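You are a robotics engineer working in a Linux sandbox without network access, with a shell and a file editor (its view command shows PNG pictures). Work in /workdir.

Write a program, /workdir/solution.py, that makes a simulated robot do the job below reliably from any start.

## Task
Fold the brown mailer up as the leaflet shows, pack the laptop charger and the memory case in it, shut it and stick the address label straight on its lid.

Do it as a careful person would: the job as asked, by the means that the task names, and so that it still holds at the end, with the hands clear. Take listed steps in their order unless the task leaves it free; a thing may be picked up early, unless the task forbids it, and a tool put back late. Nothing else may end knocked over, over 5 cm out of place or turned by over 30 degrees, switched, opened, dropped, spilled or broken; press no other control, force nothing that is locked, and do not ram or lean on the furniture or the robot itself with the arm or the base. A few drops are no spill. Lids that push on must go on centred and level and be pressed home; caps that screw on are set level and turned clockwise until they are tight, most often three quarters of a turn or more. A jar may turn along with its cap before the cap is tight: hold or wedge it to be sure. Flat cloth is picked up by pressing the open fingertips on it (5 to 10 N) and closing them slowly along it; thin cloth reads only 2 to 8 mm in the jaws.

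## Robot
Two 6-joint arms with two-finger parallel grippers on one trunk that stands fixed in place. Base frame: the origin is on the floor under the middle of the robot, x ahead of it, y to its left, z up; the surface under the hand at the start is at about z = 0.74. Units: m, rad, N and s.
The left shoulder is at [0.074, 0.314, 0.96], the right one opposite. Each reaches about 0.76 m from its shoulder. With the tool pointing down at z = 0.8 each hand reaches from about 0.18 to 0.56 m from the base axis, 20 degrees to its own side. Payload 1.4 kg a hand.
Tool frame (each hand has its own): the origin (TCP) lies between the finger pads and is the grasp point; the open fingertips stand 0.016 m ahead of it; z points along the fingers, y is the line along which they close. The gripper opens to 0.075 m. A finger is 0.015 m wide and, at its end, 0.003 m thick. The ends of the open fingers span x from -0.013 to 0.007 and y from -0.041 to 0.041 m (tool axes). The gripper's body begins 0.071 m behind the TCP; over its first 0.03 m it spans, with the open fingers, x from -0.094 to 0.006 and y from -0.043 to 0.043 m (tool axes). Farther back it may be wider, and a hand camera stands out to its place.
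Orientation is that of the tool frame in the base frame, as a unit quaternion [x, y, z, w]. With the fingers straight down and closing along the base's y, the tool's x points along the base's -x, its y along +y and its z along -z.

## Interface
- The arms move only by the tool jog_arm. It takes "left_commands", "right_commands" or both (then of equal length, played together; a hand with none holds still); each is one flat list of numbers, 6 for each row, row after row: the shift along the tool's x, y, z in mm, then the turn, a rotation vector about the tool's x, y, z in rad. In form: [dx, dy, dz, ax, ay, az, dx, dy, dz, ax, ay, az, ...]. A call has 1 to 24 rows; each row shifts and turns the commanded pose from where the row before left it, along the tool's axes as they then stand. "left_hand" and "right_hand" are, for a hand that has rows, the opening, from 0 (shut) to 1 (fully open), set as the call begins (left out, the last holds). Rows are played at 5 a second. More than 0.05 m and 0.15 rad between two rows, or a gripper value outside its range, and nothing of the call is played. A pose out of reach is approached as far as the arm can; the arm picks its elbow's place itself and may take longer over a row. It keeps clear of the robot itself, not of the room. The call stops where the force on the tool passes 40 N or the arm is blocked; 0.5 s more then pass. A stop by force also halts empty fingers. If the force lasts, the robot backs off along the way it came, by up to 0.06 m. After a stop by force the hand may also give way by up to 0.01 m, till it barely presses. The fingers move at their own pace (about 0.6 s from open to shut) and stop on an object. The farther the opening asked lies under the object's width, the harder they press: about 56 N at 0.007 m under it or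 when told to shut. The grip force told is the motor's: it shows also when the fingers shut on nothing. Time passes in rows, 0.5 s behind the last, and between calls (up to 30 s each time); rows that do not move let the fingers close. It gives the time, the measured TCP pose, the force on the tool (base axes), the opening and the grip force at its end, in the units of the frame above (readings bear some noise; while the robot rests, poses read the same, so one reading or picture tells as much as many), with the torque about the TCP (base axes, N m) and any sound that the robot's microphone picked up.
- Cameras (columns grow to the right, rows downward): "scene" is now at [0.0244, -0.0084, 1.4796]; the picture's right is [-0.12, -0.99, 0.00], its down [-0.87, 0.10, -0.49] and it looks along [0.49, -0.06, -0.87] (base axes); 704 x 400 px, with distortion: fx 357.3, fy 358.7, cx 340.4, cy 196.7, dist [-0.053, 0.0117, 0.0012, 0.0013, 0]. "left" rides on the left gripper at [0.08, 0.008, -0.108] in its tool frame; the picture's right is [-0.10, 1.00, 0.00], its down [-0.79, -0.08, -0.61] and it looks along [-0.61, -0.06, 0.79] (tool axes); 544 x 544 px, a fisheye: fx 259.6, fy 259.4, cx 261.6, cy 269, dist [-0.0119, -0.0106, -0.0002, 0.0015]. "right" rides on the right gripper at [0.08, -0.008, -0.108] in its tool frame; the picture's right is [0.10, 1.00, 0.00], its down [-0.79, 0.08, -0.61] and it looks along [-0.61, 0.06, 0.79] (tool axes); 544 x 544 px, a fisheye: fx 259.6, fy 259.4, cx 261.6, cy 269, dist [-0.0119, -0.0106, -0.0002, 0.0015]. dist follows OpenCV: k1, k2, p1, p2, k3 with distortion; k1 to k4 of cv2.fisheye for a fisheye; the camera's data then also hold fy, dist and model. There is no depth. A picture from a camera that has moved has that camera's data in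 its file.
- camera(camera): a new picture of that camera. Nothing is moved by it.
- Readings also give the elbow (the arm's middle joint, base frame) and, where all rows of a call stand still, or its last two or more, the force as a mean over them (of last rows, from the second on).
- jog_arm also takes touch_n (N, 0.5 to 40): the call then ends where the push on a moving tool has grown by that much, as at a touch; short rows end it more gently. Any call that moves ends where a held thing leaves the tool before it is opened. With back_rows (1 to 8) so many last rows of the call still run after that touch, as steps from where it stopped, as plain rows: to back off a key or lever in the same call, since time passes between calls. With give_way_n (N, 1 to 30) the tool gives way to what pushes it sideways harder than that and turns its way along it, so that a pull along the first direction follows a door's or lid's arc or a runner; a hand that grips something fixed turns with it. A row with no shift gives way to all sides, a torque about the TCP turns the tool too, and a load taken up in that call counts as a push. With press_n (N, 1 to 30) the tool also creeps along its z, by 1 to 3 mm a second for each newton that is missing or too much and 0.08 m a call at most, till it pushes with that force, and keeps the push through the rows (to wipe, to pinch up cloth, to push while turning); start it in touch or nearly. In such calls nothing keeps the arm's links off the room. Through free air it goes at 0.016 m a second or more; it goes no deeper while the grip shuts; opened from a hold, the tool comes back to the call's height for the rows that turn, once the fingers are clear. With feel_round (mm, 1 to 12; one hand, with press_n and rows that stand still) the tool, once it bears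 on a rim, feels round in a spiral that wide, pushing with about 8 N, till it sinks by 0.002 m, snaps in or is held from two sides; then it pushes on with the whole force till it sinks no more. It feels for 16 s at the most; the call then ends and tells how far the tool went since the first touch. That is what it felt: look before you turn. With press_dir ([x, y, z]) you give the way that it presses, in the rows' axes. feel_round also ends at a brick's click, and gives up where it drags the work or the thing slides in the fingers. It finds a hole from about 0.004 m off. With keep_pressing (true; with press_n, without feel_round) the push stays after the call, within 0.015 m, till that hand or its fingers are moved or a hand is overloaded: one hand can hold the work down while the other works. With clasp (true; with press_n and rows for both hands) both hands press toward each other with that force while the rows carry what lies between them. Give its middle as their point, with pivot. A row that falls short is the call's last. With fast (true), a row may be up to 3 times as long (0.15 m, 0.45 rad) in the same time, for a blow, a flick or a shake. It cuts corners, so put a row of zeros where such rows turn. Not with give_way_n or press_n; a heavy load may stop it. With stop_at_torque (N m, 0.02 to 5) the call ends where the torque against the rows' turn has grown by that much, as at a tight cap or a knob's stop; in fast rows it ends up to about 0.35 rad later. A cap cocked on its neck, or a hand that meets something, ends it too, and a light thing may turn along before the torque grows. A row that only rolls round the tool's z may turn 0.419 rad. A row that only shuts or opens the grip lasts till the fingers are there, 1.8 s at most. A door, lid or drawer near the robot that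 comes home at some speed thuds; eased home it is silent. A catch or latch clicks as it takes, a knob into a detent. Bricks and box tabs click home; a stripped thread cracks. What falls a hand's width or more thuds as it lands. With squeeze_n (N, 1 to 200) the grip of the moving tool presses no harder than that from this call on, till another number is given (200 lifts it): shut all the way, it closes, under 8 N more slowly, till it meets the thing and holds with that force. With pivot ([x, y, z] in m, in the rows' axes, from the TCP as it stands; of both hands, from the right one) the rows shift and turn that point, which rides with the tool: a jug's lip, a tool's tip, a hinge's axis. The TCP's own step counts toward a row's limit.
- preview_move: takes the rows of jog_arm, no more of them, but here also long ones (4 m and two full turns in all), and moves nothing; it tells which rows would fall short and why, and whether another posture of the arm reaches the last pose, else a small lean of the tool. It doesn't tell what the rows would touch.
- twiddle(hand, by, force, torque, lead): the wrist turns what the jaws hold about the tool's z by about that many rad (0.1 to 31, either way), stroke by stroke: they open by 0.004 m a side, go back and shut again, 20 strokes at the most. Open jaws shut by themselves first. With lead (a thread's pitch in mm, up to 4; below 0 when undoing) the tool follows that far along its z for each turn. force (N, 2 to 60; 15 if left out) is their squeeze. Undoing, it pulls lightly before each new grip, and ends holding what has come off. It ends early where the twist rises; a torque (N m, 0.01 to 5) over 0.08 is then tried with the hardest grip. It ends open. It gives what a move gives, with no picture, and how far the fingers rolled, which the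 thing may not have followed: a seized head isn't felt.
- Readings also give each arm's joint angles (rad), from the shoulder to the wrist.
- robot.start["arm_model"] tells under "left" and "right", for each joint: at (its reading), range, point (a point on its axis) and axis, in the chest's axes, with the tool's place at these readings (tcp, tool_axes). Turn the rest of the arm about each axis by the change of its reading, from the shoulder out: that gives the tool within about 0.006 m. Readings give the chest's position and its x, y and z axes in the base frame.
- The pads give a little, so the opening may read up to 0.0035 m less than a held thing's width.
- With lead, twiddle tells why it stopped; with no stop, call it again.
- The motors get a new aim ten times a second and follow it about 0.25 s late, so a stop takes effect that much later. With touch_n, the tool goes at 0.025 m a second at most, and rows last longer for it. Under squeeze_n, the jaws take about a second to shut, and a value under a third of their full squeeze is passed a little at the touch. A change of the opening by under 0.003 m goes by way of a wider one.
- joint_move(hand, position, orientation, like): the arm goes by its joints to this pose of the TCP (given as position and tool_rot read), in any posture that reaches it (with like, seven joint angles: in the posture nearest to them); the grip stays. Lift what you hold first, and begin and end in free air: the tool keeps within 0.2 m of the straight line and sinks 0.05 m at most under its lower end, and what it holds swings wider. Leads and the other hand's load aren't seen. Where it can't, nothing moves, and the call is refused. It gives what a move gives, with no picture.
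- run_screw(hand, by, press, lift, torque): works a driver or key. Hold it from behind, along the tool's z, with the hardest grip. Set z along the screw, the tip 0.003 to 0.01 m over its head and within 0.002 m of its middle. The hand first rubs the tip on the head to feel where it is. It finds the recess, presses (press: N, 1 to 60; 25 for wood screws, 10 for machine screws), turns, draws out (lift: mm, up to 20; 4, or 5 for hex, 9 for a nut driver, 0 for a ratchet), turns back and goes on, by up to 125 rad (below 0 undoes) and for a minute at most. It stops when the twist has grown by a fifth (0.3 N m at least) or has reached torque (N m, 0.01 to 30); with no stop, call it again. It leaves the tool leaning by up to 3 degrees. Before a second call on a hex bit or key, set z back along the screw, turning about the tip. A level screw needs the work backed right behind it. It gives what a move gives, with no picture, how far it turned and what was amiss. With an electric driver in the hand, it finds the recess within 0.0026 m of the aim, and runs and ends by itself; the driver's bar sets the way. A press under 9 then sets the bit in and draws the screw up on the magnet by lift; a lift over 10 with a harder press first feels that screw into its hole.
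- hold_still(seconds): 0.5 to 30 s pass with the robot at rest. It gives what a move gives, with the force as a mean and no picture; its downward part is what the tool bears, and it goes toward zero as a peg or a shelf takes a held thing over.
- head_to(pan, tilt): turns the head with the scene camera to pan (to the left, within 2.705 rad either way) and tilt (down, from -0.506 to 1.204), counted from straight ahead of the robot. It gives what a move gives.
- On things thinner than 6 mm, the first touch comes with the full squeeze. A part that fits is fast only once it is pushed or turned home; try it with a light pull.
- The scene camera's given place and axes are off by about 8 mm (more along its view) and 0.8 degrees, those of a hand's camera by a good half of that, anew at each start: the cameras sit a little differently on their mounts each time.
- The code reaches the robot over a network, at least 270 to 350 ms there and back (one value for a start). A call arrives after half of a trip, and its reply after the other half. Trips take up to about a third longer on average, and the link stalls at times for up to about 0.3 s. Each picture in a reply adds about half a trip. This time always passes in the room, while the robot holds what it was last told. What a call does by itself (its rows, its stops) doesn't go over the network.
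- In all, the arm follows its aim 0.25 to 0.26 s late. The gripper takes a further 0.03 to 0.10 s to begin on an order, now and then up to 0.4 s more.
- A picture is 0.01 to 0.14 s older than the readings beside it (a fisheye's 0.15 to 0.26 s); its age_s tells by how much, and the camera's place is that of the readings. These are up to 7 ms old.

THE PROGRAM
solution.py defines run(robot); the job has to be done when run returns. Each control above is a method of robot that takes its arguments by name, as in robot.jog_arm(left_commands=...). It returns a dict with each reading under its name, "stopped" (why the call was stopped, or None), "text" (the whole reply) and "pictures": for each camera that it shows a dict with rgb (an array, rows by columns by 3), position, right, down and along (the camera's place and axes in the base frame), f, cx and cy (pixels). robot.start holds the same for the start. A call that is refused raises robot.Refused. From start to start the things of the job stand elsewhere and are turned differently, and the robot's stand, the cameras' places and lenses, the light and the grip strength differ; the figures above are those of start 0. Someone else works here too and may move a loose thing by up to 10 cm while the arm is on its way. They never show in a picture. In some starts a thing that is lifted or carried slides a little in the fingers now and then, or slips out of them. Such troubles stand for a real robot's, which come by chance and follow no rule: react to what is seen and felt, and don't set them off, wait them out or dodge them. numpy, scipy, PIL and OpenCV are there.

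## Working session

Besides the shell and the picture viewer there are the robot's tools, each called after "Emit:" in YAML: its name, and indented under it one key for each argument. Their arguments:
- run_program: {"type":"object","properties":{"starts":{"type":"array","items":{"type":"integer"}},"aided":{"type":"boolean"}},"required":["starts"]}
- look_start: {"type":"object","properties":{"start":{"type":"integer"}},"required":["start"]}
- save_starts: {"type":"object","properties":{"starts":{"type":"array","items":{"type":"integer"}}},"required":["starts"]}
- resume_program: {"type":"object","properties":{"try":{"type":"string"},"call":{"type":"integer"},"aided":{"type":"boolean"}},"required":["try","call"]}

Start 0 reads:
t: 0.0
left_position: [0.279, 0.5741, 0.9557]
left_tool_rot: [-0.001, 1.0, 0.006, 0.0]
left_ft_force: [0.0, 0.6, -0.5]
left_wrist_torque: [0.02, -0.02, -0.01]
left_gripper_width: 0.075
left_gripper_force: 0.0
left_joint angles: [-0.803, 0.41, 0.0, 1.424, 1.299, 1.58, -0.801]
left_elbow: [0.1471, 0.39, 1.202]
right_position: [0.2674, -0.0525, 0.9558]
right_tool_rot: [0.0, 1.0, 0.001, -0.001]
right_ft_force: [0.2, 1.0, -0.3]
right_wrist_torque: [0.0, -0.03, -0.01]
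right_gripper_width: 0.075
right_gripper_force: 0.1
right_joint angles: [0.777, 0.312, 0.0, 1.56, 1.269, 1.567, 0.777]
right_elbow: [0.132, -0.2289, 1.211]
chest position: [0.0001, 0.0001, 0.9602]
chest axes: [[1.0, -0.0002, 0.0], [0.0002, 1.0, 0.0], [0.0, 0.0, 1.0]]
head pan, tilt: [-0.119, 1.059]
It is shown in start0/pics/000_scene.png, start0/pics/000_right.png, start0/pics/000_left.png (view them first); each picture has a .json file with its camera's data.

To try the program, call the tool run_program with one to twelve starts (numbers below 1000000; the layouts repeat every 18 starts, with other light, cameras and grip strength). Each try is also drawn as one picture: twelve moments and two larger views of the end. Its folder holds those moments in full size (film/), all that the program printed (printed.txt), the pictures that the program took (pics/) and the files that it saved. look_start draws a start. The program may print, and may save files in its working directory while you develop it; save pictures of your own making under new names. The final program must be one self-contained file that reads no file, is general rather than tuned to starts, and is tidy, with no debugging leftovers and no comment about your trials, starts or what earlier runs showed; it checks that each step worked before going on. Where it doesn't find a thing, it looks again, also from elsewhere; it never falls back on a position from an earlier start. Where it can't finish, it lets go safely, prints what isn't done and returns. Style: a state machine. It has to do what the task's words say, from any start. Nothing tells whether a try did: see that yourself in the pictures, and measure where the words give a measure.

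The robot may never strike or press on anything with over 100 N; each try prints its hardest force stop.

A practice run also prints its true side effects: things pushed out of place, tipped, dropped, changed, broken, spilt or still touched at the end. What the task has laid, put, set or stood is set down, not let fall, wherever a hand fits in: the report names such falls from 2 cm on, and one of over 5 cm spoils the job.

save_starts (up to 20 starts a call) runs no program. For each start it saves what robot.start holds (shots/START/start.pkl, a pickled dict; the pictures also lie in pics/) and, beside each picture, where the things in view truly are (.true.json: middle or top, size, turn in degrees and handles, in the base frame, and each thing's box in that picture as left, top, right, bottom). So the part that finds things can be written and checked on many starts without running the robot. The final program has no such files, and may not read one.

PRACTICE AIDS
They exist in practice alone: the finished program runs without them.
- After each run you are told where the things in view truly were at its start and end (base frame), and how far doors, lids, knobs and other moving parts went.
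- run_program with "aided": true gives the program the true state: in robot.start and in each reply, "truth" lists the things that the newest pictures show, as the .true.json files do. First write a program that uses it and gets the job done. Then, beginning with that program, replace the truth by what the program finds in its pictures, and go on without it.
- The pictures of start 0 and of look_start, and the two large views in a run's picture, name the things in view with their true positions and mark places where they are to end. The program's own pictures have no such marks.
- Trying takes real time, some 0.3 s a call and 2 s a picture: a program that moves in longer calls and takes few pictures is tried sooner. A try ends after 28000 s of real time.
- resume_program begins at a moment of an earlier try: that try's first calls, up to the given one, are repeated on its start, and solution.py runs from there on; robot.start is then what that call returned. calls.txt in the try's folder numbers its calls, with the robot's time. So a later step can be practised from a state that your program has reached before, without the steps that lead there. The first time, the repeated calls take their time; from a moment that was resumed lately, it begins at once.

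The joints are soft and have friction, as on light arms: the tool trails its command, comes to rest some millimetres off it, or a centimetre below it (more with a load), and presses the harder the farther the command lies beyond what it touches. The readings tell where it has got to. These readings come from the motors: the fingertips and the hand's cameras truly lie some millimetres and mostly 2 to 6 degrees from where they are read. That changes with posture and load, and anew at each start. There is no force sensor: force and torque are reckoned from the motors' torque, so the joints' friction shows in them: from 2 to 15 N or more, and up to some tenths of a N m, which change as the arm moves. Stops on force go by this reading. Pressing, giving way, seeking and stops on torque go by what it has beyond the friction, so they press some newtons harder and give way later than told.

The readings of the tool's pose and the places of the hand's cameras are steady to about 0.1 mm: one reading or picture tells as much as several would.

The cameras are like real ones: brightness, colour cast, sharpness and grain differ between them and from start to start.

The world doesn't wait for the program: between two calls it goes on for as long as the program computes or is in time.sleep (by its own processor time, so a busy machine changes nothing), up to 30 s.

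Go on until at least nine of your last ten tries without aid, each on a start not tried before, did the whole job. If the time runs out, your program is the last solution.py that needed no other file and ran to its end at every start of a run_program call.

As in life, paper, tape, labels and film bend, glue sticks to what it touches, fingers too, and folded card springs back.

```bash
cd /workdir; ls -laR . | head -50; cat start0/pics/*.json; nproc; free -g; python3 -c "import cv2, numpy, scipy; print(cv2.__version__, numpy.__version__, scipy.__version__)"; pip list 2>/dev/null | head -100
```

```text
.:
total 16
drwxr-xr-x  4 agent agent 4096 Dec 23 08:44 .
drwxr-xr-x 22 root  root  4096 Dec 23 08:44 ..
drwxr-xr-x  2 agent agent 4096 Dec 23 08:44 pics
drwxr-xr-x  3 agent agent 4096 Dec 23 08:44 start0

./pics:
total 8
drwxr-xr-x 2 agent agent 4096 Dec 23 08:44 .
drwxr-xr-x 4 agent agent 4096 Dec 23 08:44 ..

./start0:
total 12
drwxr-xr-x 3 agent agent 4096 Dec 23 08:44 .
drwxr-xr-x 4 agent agent 4096 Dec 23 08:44 ..
drwxr-xr-x 2 agent agent 4096 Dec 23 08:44 pics

./start0/pics:
total 1300
drwxr-xr-x 2 agent agent   4096 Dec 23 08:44 .
drwxr-xr-x 3 agent agent   4096 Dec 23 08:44 ..
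-rw-r--r-- 1 agent agent    277 Jan  1  1970 000_left.json
-rw-r--r-- 1 agent agent 414018 Jan  1  1970 000_left.png
-rw-r--r-- 1 agent agent    277 Jan  1  1970 000_right.json
-rw-r--r-- 1 agent agent 445193 Jan  1  1970 000_right.png
-rw-r--r-- 1 agent agent    275 Jan  1  1970 000_scene.json
-rw-r--r-- 1 agent agent 444147 Jan  1  1970 000_scene.png
{"position": [0.1986, 0.5798, 1.0625], "right": [0.0946, 0.9955, 0.0126], "down": [0.7876, -0.0826, 0.6106], "along": [0.6088, -0.0478, -0.7919], "f": 259.6, "cx": 261.6, "cy": 269.0, "fy": 259.4, "dist": [-0.0119, -0.0106, -0.0002, 0.0015], "model": "fisheye", "age_s": 0.232}{"position": [0.1872, -0.0607, 1.0631], "right": [-0.0981, 0.9952, 0.0031], "down": [0.7893, 0.0759, 0.6094], "along": [0.6061, 0.0622, -0.7929], "f": 259.6, "cx": 261.6, "cy": 269.0, "fy": 259.4, "dist": [-0.0119, -0.0106, -0.0002, 0.0015], "model": "fisheye", "age_s": 0.181}{"position": [0.0244, -0.0084, 1.4796], "right": [-0.1178, -0.993, 0.0], "down": [-0.8662, 0.1028, -0.489], "along": [0.4856, -0.0576, -0.8723], "f": 357.3, "cx": 340.4, "cy": 196.7, "fy": 358.7, "dist": [-0.053, 0.0117, 0.0012, 0.0013, 0], "model": "radial", "age_s": 0.047}2
               total        used        free      shared  buff/cache   available
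Mem:               3           0           3           0           0           3
Swap:              0           0           0
4.12.0 2.3.5 1.16.1
```

View /workdir/start0/pics/000_scene.png

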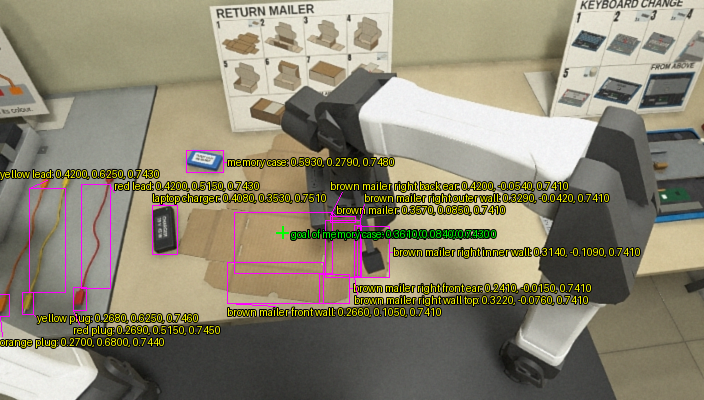

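View /workdir/start0/pics/000_right.png

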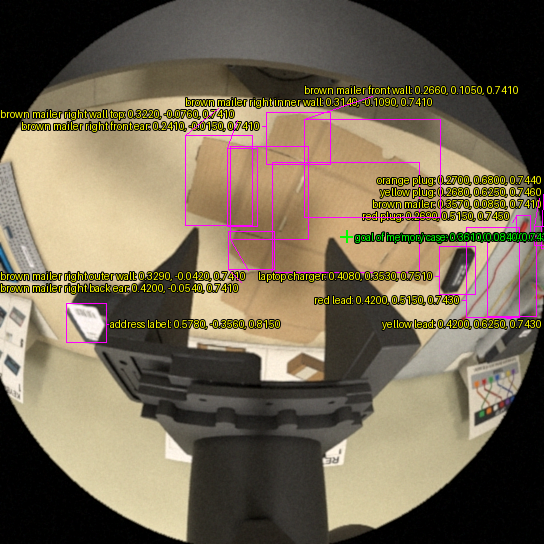

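View /workdir/start0/pics/000_left.png

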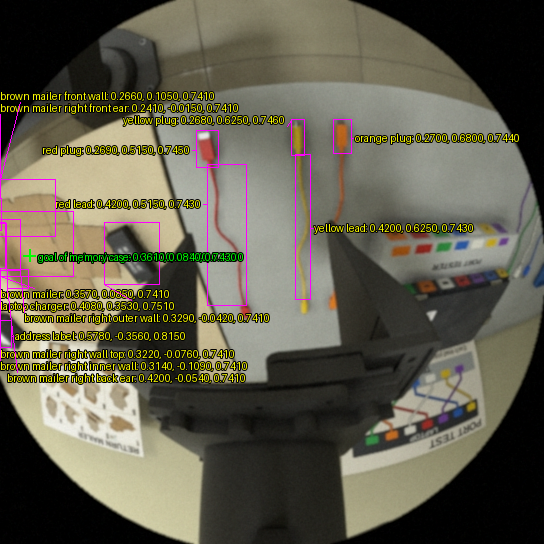

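Emit:
save_starts:
  starts: [0,1,2,3,4,5,6,7,8,9,10,11,12,13,14,15,16,17]

```text
shots/0: start.pkl, pics/000_scene.true.json, pics/000_right.true.json, pics/000_left.true.json
shots/1: start.pkl, pics/000_scene.true.json, pics/000_right.true.json, pics/000_left.true.json
shots/2: start.pkl, pics/000_scene.true.json, pics/000_right.true.json, pics/000_left.true.json
shots/3: start.pkl, pics/000_scene.true.json, pics/000_right.true.json, pics/000_left.true.json
shots/4: start.pkl, pics/000_scene.true.json, pics/000_right.true.json, pics/000_left.true.json
shots/5: start.pkl, pics/000_scene.true.json, pics/000_right.true.json, pics/000_left.true.json
shots/6: start.pkl, pics/000_scene.true.json, pics/000_right.true.json, pics/000_left.true.json
shots/7: start.pkl, pics/000_scene.true.json, pics/000_right.true.json, pics/000_left.true.json
shots/8: start.pkl, pics/000_scene.true.json, pics/000_right.true.json, pics/000_left.true.json
shots/9: start.pkl, pics/000_scene.true.json, pics/000_right.true.json, pics/000_left.true.json
shots/10: start.pkl, pics/000_scene.true.json, pics/000_right.true.json, pics/000_left.true.json
shots/11: start.pkl, pics/000_scene.true.json, pics/000_right.true.json, pics/000_left.true.json
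shots/12: start.pkl, pics/000_scene.true.json, pics/000_right.true.json, pics/000_left.true.json
shots/13: start.pkl, pics/000_scene.true.json, pics/000_right.true.json, pics/000_left.true.json
shots/14: start.pkl, pics/000_scene.true.json, pics/000_right.true.json, pics/000_left.true.json
shots/15: start.pkl, pics/000_scene.true.json, pics/000_right.true.json, pics/000_left.true.json
shots/16: start.pkl, pics/000_scene.true.json, pics/000_right.true.json, pics/000_left.true.json
shots/17: start.pkl, pics/000_scene.true.json, pics/000_right.true.json, pics/000_left.true.json
```

Emit:
look_start:
  start: 1

```text
t: 0.0
left_position: [0.2996, 0.1477, 0.9968]
left_tool_rot: [0.001, 1.0, 0.001, 0.001]
left_ft_force: [0.4, 0.1, -0.6]
left_wrist_torque: [0.0, -0.01, -0.04]
left_gripper_width: 0.0751
left_gripper_force: 0.0
left_joint angles: [0.494, 0.19, 0.0, 1.55, 1.4, 1.573, 0.492]
left_elbow: [0.122, 0.267, 1.219]
right_position: [0.3051, -0.1367, 0.9558]
right_tool_rot: [0.001, 1.0, 0.004, 0.001]
right_ft_force: [0.2, 0.3, 0.0]
right_wrist_torque: [-0.01, -0.01, -0.03]
right_gripper_width: 0.0751
right_gripper_force: 0.0
right_joint angles: [0.511, 0.227, 0.0, 1.667, 1.243, 1.566, 0.513]
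right_elbow: [0.1292, -0.261, 1.217]
chest position: [-0.0, -0.0, 0.9601]
chest axes: [[1.0, -0.0002, 0.0], [0.0002, 1.0, 0.0], [0.0, 0.0, 1.0]]
head pan, tilt: [-0.024, 1.045]
pictures: runs/002_start1/pics/000_scene.png, runs/002_start1/pics/000_right.png, runs/002_start1/pics/000_left.png
```

```bash
cd /workdir; ls shots/0 shots/0/pics; python3 -c "
import pickle,json
d=pickle.load(open('shots/0/start.pkl','rb'))
for k,v in d.items():
    if k=='pictures':
        for c,p in v.items(): print(c,{a:(b if a!='rgb' else b.shape) for a,b in p.items()})
    else: print(k,repr(v))
"; for c in scene right left; do python3 -c "
import json
for x in json.load(open('shots/0/pics/000_$c.true.json')): print(x)
"; echo; done
```

```text
shots/0:
pics
start.pkl

shots/0/pics:
000_left.json
000_left.png
000_left.true.json
000_right.json
000_right.png
000_right.true.json
000_scene.json
000_scene.png
000_scene.true.json
stopped None
text 't: 0.0\nleft_position: [0.279, 0.5741, 0.9557]\nleft_tool_rot: [-0.001, 1.0, 0.006, 0.0]\nleft_ft_force: [0.0, 0.6, -0.5]\nleft_wrist_torque: [0.02, -0.02, -0.01]\nleft_gripper_width: 0.075\nleft_gripper_force: 0.0\nleft_joint angles: [-0.803, 0.41, 0.0, 1.424, 1.299, 1.58, -0.801]\nleft_elbow: [0.1471, 0.39, 1.202]\nright_position: [0.2674, -0.0525, 0.9558]\nright_tool_rot: [0.0, 1.0, 0.001, -0.001]\nright_ft_force: [0.2, 1.0, -0.3]\nright_wrist_torque: [0.0, -0.03, -0.01]\nright_gripper_width: 0.075\nright_gripper_force: 0.1\nright_joint angles: [0.777, 0.312, 0.0, 1.56, 1.269, 1.567, 0.777]\nright_elbow: [0.132, -0.2289, 1.211]\nchest position: [0.0001, 0.0001, 0.9602]\nchest axes: [[1.0, -0.0002, 0.0], [0.0002, 1.0, 0.0], [0.0, 0.0, 1.0]]\nhead pan, tilt: [-0.119, 1.059]'
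t 0.0
left_position [0.279, 0.5741, 0.9557]
left_tool_rot [-0.001, 1.0, 0.006, 0.0]
left_ft_force [0.0, 0.6, -0.5]
left_wrist_torque [0.02, -0.02, -0.01]
left_gripper_width 0.075
left_gripper_force 0.0
left_joint angles [-0.803, 0.41, 0.0, 1.424, 1.299, 1.58, -0.801]
left_elbow [0.1471, 0.39, 1.202]
right_position [0.2674, -0.0525, 0.9558]
right_tool_rot [0.0, 1.0, 0.001, -0.001]
right_ft_force [0.2, 1.0, -0.3]
right_wrist_torque [0.0, -0.03, -0.01]
right_gripper_width 0.075
right_gripper_force 0.1
right_joint angles [0.777, 0.312, 0.0, 1.56, 1.269, 1.567, 0.777]
right_elbow [0.132, -0.2289, 1.211]
chest position [0.0001, 0.0001, 0.9602]
chest axes [[1.0, -0.0002, 0.0], [0.0002, 1.0, 0.0], [0.0, 0.0, 1.0]]
head pan, tilt [-0.119, 1.059]
scene {'position': array([ 0.0244, -0.0084,  1.4796]), 'right': array([-0.1178, -0.993 ,  0.    ]), 'down': array([-0.8662,  0.1028, -0.489 ]), 'along': array([ 0.4856, -0.0576, -0.8723]), 'f': 357.3, 'cx': 340.4, 'cy': 196.7, 'fy': 358.7, 'dist': array([-0.053 ,  0.0117,  0.0012,  0.0013,  0.    ]), 'model': 'radial', 'age_s': 0.047, 'rgb': (400, 704, 3)}
right {'position': array([ 0.1872, -0.0607,  1.0631]), 'right': array([-0.0981,  0.9952,  0.0031]), 'down': array([0.7893, 0.0759, 0.6094]), 'along': array([ 0.6061,  0.0622, -0.7929]), 'f': 259.6, 'cx': 261.6, 'cy': 269.0, 'fy': 259.4, 'dist': array([-0.0119, -0.0106, -0.0002,  0.0015]), 'model': 'fisheye', 'age_s': 0.181, 'rgb': (544, 544, 3)}
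left {'position': array([0.1986, 0.5798, 1.0625]), 'right': array([0.0946, 0.9955, 0.0126]), 'down': array([ 0.7876, -0.0826,  0.6106]), 'along': array([ 0.6088, -0.0478, -0.7919]), 'f': 259.6, 'cx': 261.6, 'cy': 269.0, 'fy': 259.4, 'dist': array([-0.0119, -0.0106, -0.0002,  0.0015]), 'model': 'fisheye', 'age_s': 0.232, 'rgb': (544, 544, 3)}
arm_model {'left': {'at': [-0.80355, 0.41085, 0.0, 1.42349, 1.29765, 1.57882, -0.80128], 'range': [[-2.58309, 3.01942], [-1.53589, 2.05949], [0.0, 0.0], [0.03491, 3.05433], [-1.53589, 1.53589], [0.03491, 3.10669], [-2.05949, 2.05949]], 'point': [[0.06, 0.3, -0.0409], [0.0739, 0.3144, 0.0], [0.0739, 0.3144, 0.0], [0.1471, 0.3903, 0.242], [0.3222, 0.5718, 0.2361], [0.3501, 0.6007, 0.1625], [0.3227, 0.5727, 0.1268]], 'axis': [[0.0, 0.0, -1.0], [-0.7198, 0.6942, 0.0], [0.0, 0.0, 0.0], [-0.7198, 0.6942, 0.0], [-0.7198, 0.6942, 0.0], [0.6942, 0.7197, 0.0094], [-0.0008, -0.0123, 0.9999]], 'slides': [False, False, False, False, False, False, False], 'tcp': [0.2788, 0.5743, -0.0042], 'tool_axes': [[-1.0, -0.0023, -0.0008], [-0.0023, 0.9999, 0.0123], [0.0008, 0.0123, -0.9999]]}, 'right': {'at': [0.77615, 0.31172, 0.0, 1.56032, 1.26938, 1.56783, 0.7758], 'range': [[-2.58309, 3.01942], [-1.53589, 2.05949], [0.0, 0.0], [0.03491, 3.05433], [-1.53589, 1.53589], [0.03491, 3.10669], [-2.05949, 2.05949]], 'point': [[0.06, -0.3, -0.0409], [0.0743, -0.286, 0.0], [0.0743, -0.286, 0.0], [0.132, -0.2293, 0.2513], [0.3117, -0.0529, 0.2359], [0.3399, -0.0252, 0.1619], [0.3116, -0.0528, 0.1266]], 'axis': [[0.0, 0.0, 1.0], [-0.7006, 0.7136, 0.0], [0.0, 0.0, 0.0], [-0.7006, 0.7136, 0.0], [-0.7006, 0.7136, 0.0], [-0.7136, -0.7006, -0.0002], [-0.0019, 0.0023, -1.0]], 'slides': [False, False, False, False, False, False, False], 'tcp': [0.2674, -0.0525, -0.0043], 'tool_axes':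 [[-1.0, -0.0004, 0.0019], [-0.0004, 1.0, 0.0023], [-0.0019, 0.0023, -1.0]]}}
time_s
things

time_s
things

time_s
things
```

```bash
cd /workdir; mkdir -p tmp; python3 -c "
import cv2,numpy as np
for k in range(2):
    ims=[cv2.imread(f'shots/{i}/pics/000_scene.png') for i in range(9*k,9*k+9)]
    for i,im in enumerate(ims): cv2.putText(im,str(9*k+i),(10,30),0,1,(0,0,255),2)
    cv2.imwrite(f'tmp/m{k}.png',np.vstack([np.hstack(ims[3*r:3*r+3]) for r in range(3)]))
"
```

```text
(no output)
```

View /workdir/tmp/m0.png

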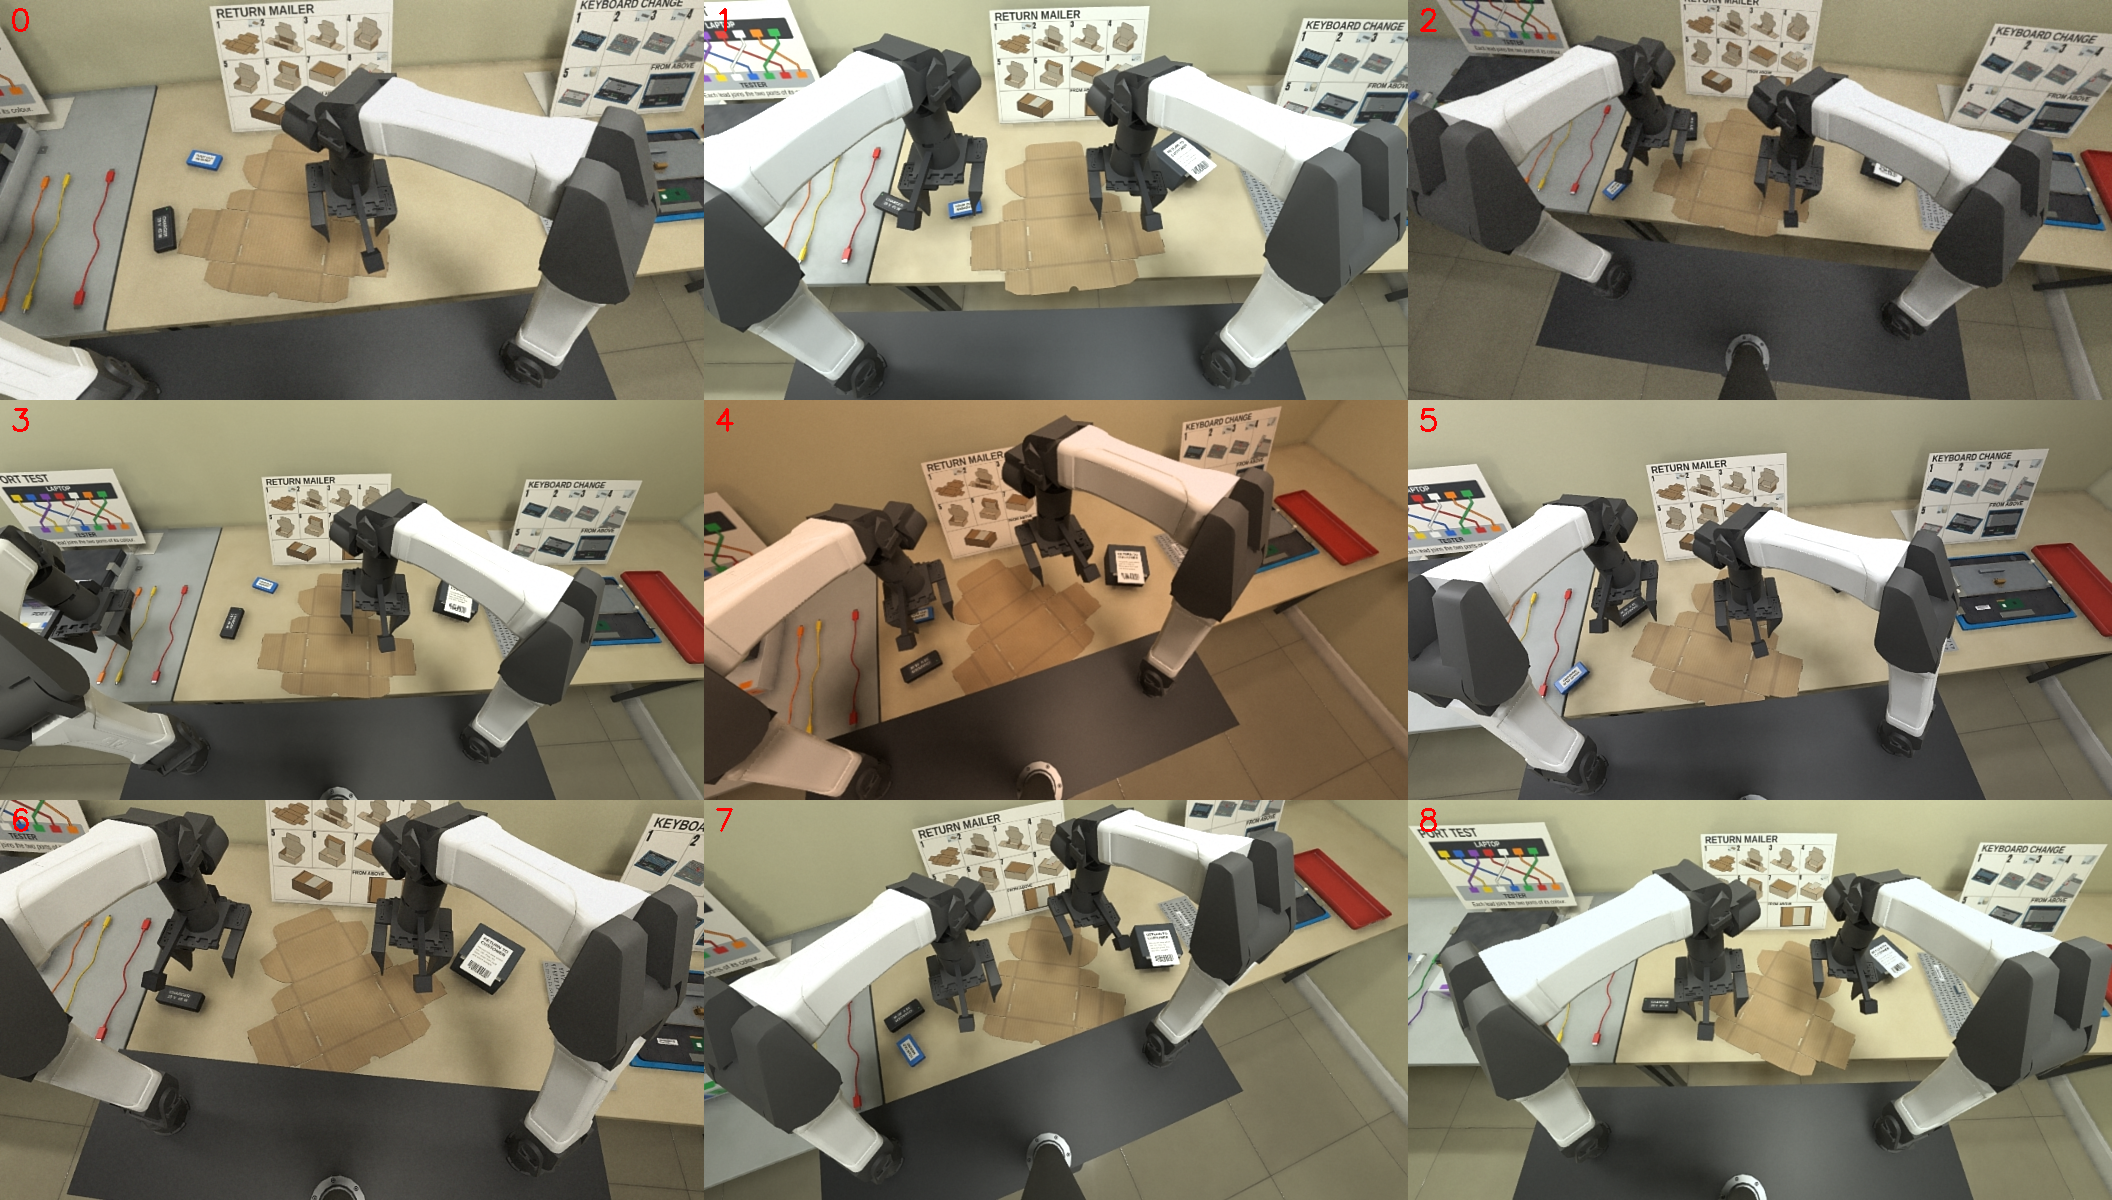

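View /workdir/tmp/m1.png

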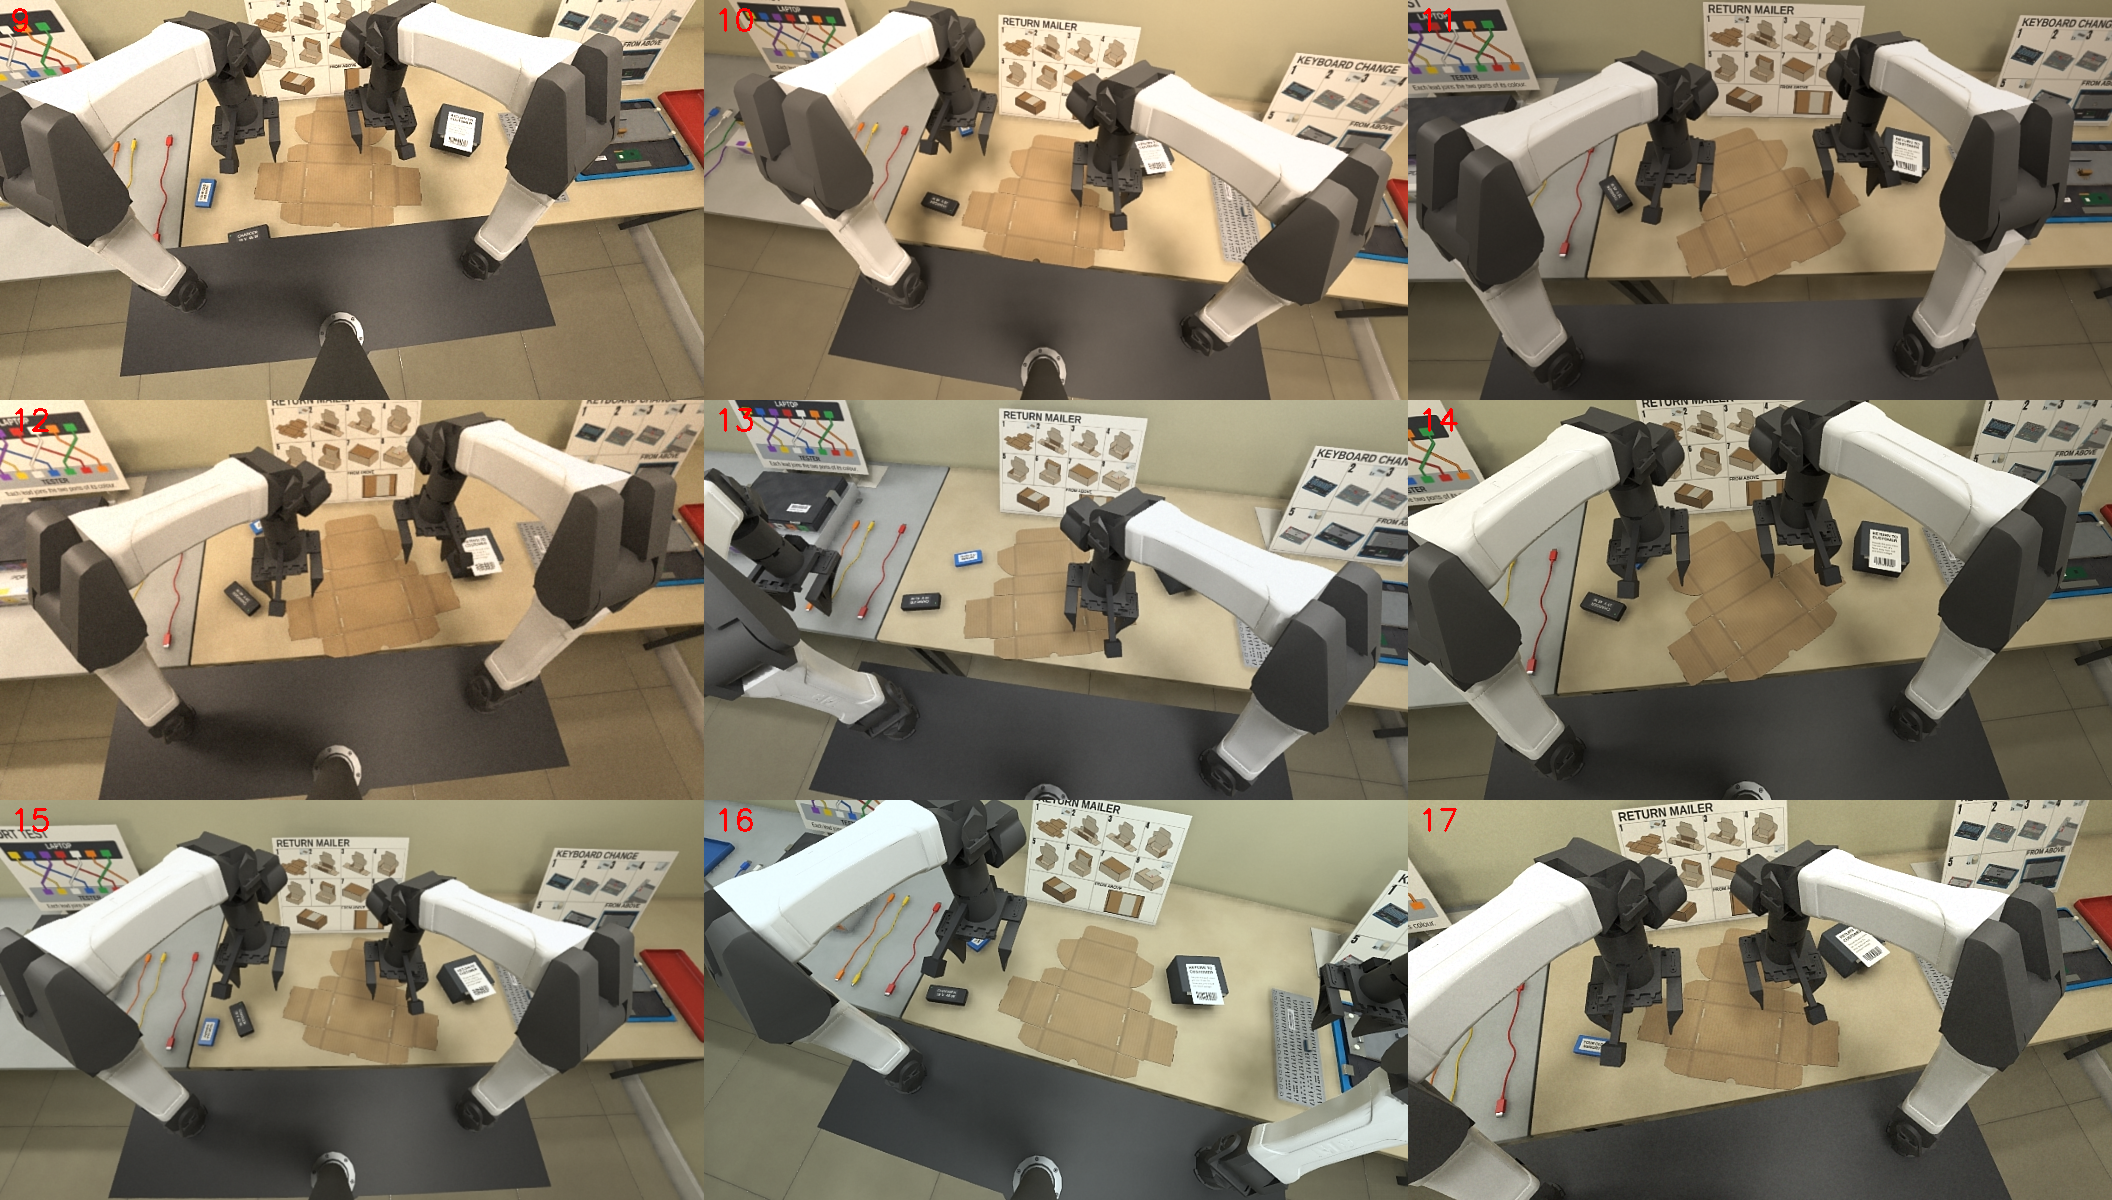

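```bash
cd /workdir; python3 -c "
import json
d=json.load(open('shots/16/pics/000_scene.true.json'))
for x in d['things']: print(x)
"; python3 -c "
import json
for i in range(18):
    T={}
    for c in ['scene','left','right']:
        for x in json.load(open(f'shots/{i}/pics/000_{c}.true.json'))['things']: T[x['name']]=x
    print(i,[ (n,{k:v for k,v in T[n].items() if k in('middle','top','turn','turn_deg')}) for n in T if n in('brown mailer','address label','memory case','laptop charger')])
"
```

```text
{'name': 'brown mailer', 'centre': [0.334, -0.023, 0.741], 'size': [0.196, 0.123, 0.003], 'yaw': -93.0, 'tilt': 0, 'foot_top_z': [0.74, 0.743], 'box': [340, 188, 424, 253]}
{'name': 'laptop charger', 'centre': [0.292, 0.352, 0.751], 'size': [0.105, 0.044, 0.022], 'yaw': -82.0, 'tilt': 0, 'foot_top_z': [0.74, 0.762], 'box': [221, 184, 265, 206]}
{'name': 'brown mailer inside', 'top': [0.338, -0.023, 0.743], 'size': [0.152, 0.096], 'yaw': -93.0}
{'name': 'memory case', 'centre': [0.493, 0.331, 0.748], 'size': [0.082, 0.042, 0.016], 'yaw': -21.0, 'tilt': 0, 'foot_top_z': [0.74, 0.756], 'box': [263, 138, 286, 152]}
{'name': 'address label', 'centre': [0.476, -0.287, 0.815], 'size': [0.076, 0.114, 0.0], 'yaw': -76.0, 'tilt': 0, 'foot_top_z': [0.814, 0.816], 'box': [482, 164, 520, 205]}
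{'name': 'new keyboard', 'centre': [0.41, -0.565, 0.751], 'size': [0.31, 0.116, 0.021], 'yaw': 0.0, 'tilt': 0, 'foot_top_z': [0.74, 0.761], 'box': [567, 188, 623, 309]}
{'name': 'retaining cap', 'centre': [0.431, -0.696, 0.767], 'size': [0.012, 0.012, 0.011], 'yaw': -90.0, 'tilt': 0, 'foot_top_z': [0.762, 0.773], 'box': [646, 244, 656, 250]}
{'name': 'brown mailer left inner wall', 'centre': [0.345, 0.176, 0.741], 'handles': [[0.346, 0.199, 0.741]], 'moves': 'turns', 'axis': [1.0, -0.05, 0.0], 'pivot': [0.343, 0.145, 0.741], 'now': 0.0, 'shut_open': [90.0, 0.0], 'box': [293, 176, 330, 219]}
{'name': 'brown mailer left front ear', 'centre': [0.249, 0.104, 0.741], 'handles': [[0.254, 0.126, 0.741]], 'moves': 'turns', 'axis': [1.0, -0.05, 0.0], 'pivot': [0.245, 0.077, 0.741], 'now': -0.0, 'shut_open': [90.0, 0.0], 'box': [314, 223, 340, 250]}
{'name': 'brown mailer left wall top', 'centre': [0.343, 0.142, 0.741], 'moves': 'turns', 'axis': [1.0, -0.05, 0.0], 'pivot': [0.343, 0.138, 0.741], 'now': 0.0, 'shut_open': [90.0, 0.0], 'box': [315, 181, 332, 220]}
{'name': 'brown mailer left outer wall', 'centre': [0.341, 0.107, 0.741], 'moves': 'turns', 'axis': [1.0, -0.05, 0.0], 'pivot': [0.339, 0.075, 0.741], 'now': 0.0, 'shut_open': [90.0, 0.0], 'box': [316, 181, 354, 228]}
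{'name': 'label feeder', 'centre': [0.501, -0.281, 0.777], 'size': [0.12, 0.118, 0.075], 'yaw': -76.0, 'tilt': 0, 'foot_top_z': [0.74, 0.815], 'box': [462, 155, 525, 205]}
{'name': 'steel bracket', 'centre': [0.475, -0.707, 0.765], 'size': [0.04, 0.12, 0.011], 'yaw': -90.0, 'tilt': 0, 'foot_top_z': [0.76, 0.771], 'box': [639, 211, 662, 258]}
{'name': 'retaining cap', 'centre': [0.519, -0.696, 0.767], 'size': [0.012, 0.012, 0.011], 'yaw': -90.0, 'tilt': 0, 'foot_top_z': [0.762, 0.773], 'box': [641, 213, 650, 219]}
{'name': 'brown mailer right inner wall', 'centre': [0.323, -0.222, 0.741], 'handles': [[0.322, -0.245, 0.741]], 'moves': 'turns', 'axis': [-1.0, 0.05, 0.0], 'pivot': [0.325, -0.191, 0.741], 'now': 0.0, 'shut_open': [90.0, 0.0], 'box': [442, 218, 473, 267]}
{'name': 'brown mailer left back ear', 'centre': [0.432, 0.094, 0.741], 'handles': [[0.429, 0.117, 0.741]], 'moves': 'turns', 'axis': [1.0, -0.05, 0.0], 'pivot': [0.433, 0.067, 0.741], 'now': 0.0, 'shut_open': [90.0, 0.0], 'box': [336, 167, 361, 187]}
0 [('brown mailer', {}), ('laptop charger', {}), ('memory case', {}), ('address label', {})]
1 [('brown mailer', {}), ('laptop charger', {}), ('memory case', {}), ('address label', {})]
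2 [('brown mailer', {}), ('laptop charger', {}), ('memory case', {}), ('address label', {})]
3 [('brown mailer', {}), ('laptop charger', {}), ('memory case', {}), ('address label', {})]
4 [('brown mailer', {}), ('laptop charger', {}), ('memory case', {}), ('address label', {})]
5 [('brown mailer', {}), ('laptop charger', {}), ('memory case', {}), ('address label', {})]
6 [('brown mailer', {}), ('laptop charger', {}), ('memory case', {}), ('address label', {})]
7 [('brown mailer', {}), ('laptop charger', {}), ('memory case', {}), ('address label', {})]
8 [('brown mailer', {}), ('laptop charger', {}), ('memory case', {}), ('address label', {})]
9 [('brown mailer', {}), ('laptop charger', {}), ('memory case', {}), ('address label', {})]
10 [('brown mailer', {}), ('laptop charger', {}), ('memory case', {}), ('address label', {})]
11 [('brown mailer', {}), ('laptop charger', {}), ('memory case', {}), ('address label', {})]
12 [('brown mailer', {}), ('laptop charger', {}), ('memory case', {}), ('address label', {})]
13 [('brown mailer', {}), ('laptop charger', {}), ('memory case', {}), ('address label', {})]
14 [('brown mailer', {}), ('laptop charger', {}), ('memory case', {}), ('address label', {})]
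15 [('brown mailer', {}), ('laptop charger', {}), ('memory case', {}), ('address label', {})]
16 [('brown mailer', {}), ('laptop charger', {}), ('memory case', {}), ('address label', {})]
17 [('brown mailer', {}), ('laptop charger', {}), ('memory case', {}), ('address label', {})]
```

```bash
cd /workdir; python3 -c "
import cv2
im=cv2.imread('shots/16/pics/000_scene.png')[0:140,310:500]
cv2.imwrite('tmp/a.png',cv2.resize(im,None,fx=6,fy=6,interpolation=cv2.INTER_CUBIC))
im=cv2.imread('shots/16/pics/000_scene.png')[110:300,270:550]
cv2.imwrite('tmp/b.png',cv2.resize(im,None,fx=5,fy=5,interpolation=cv2.INTER_CUBIC))
"
```

```text
(no output)
```

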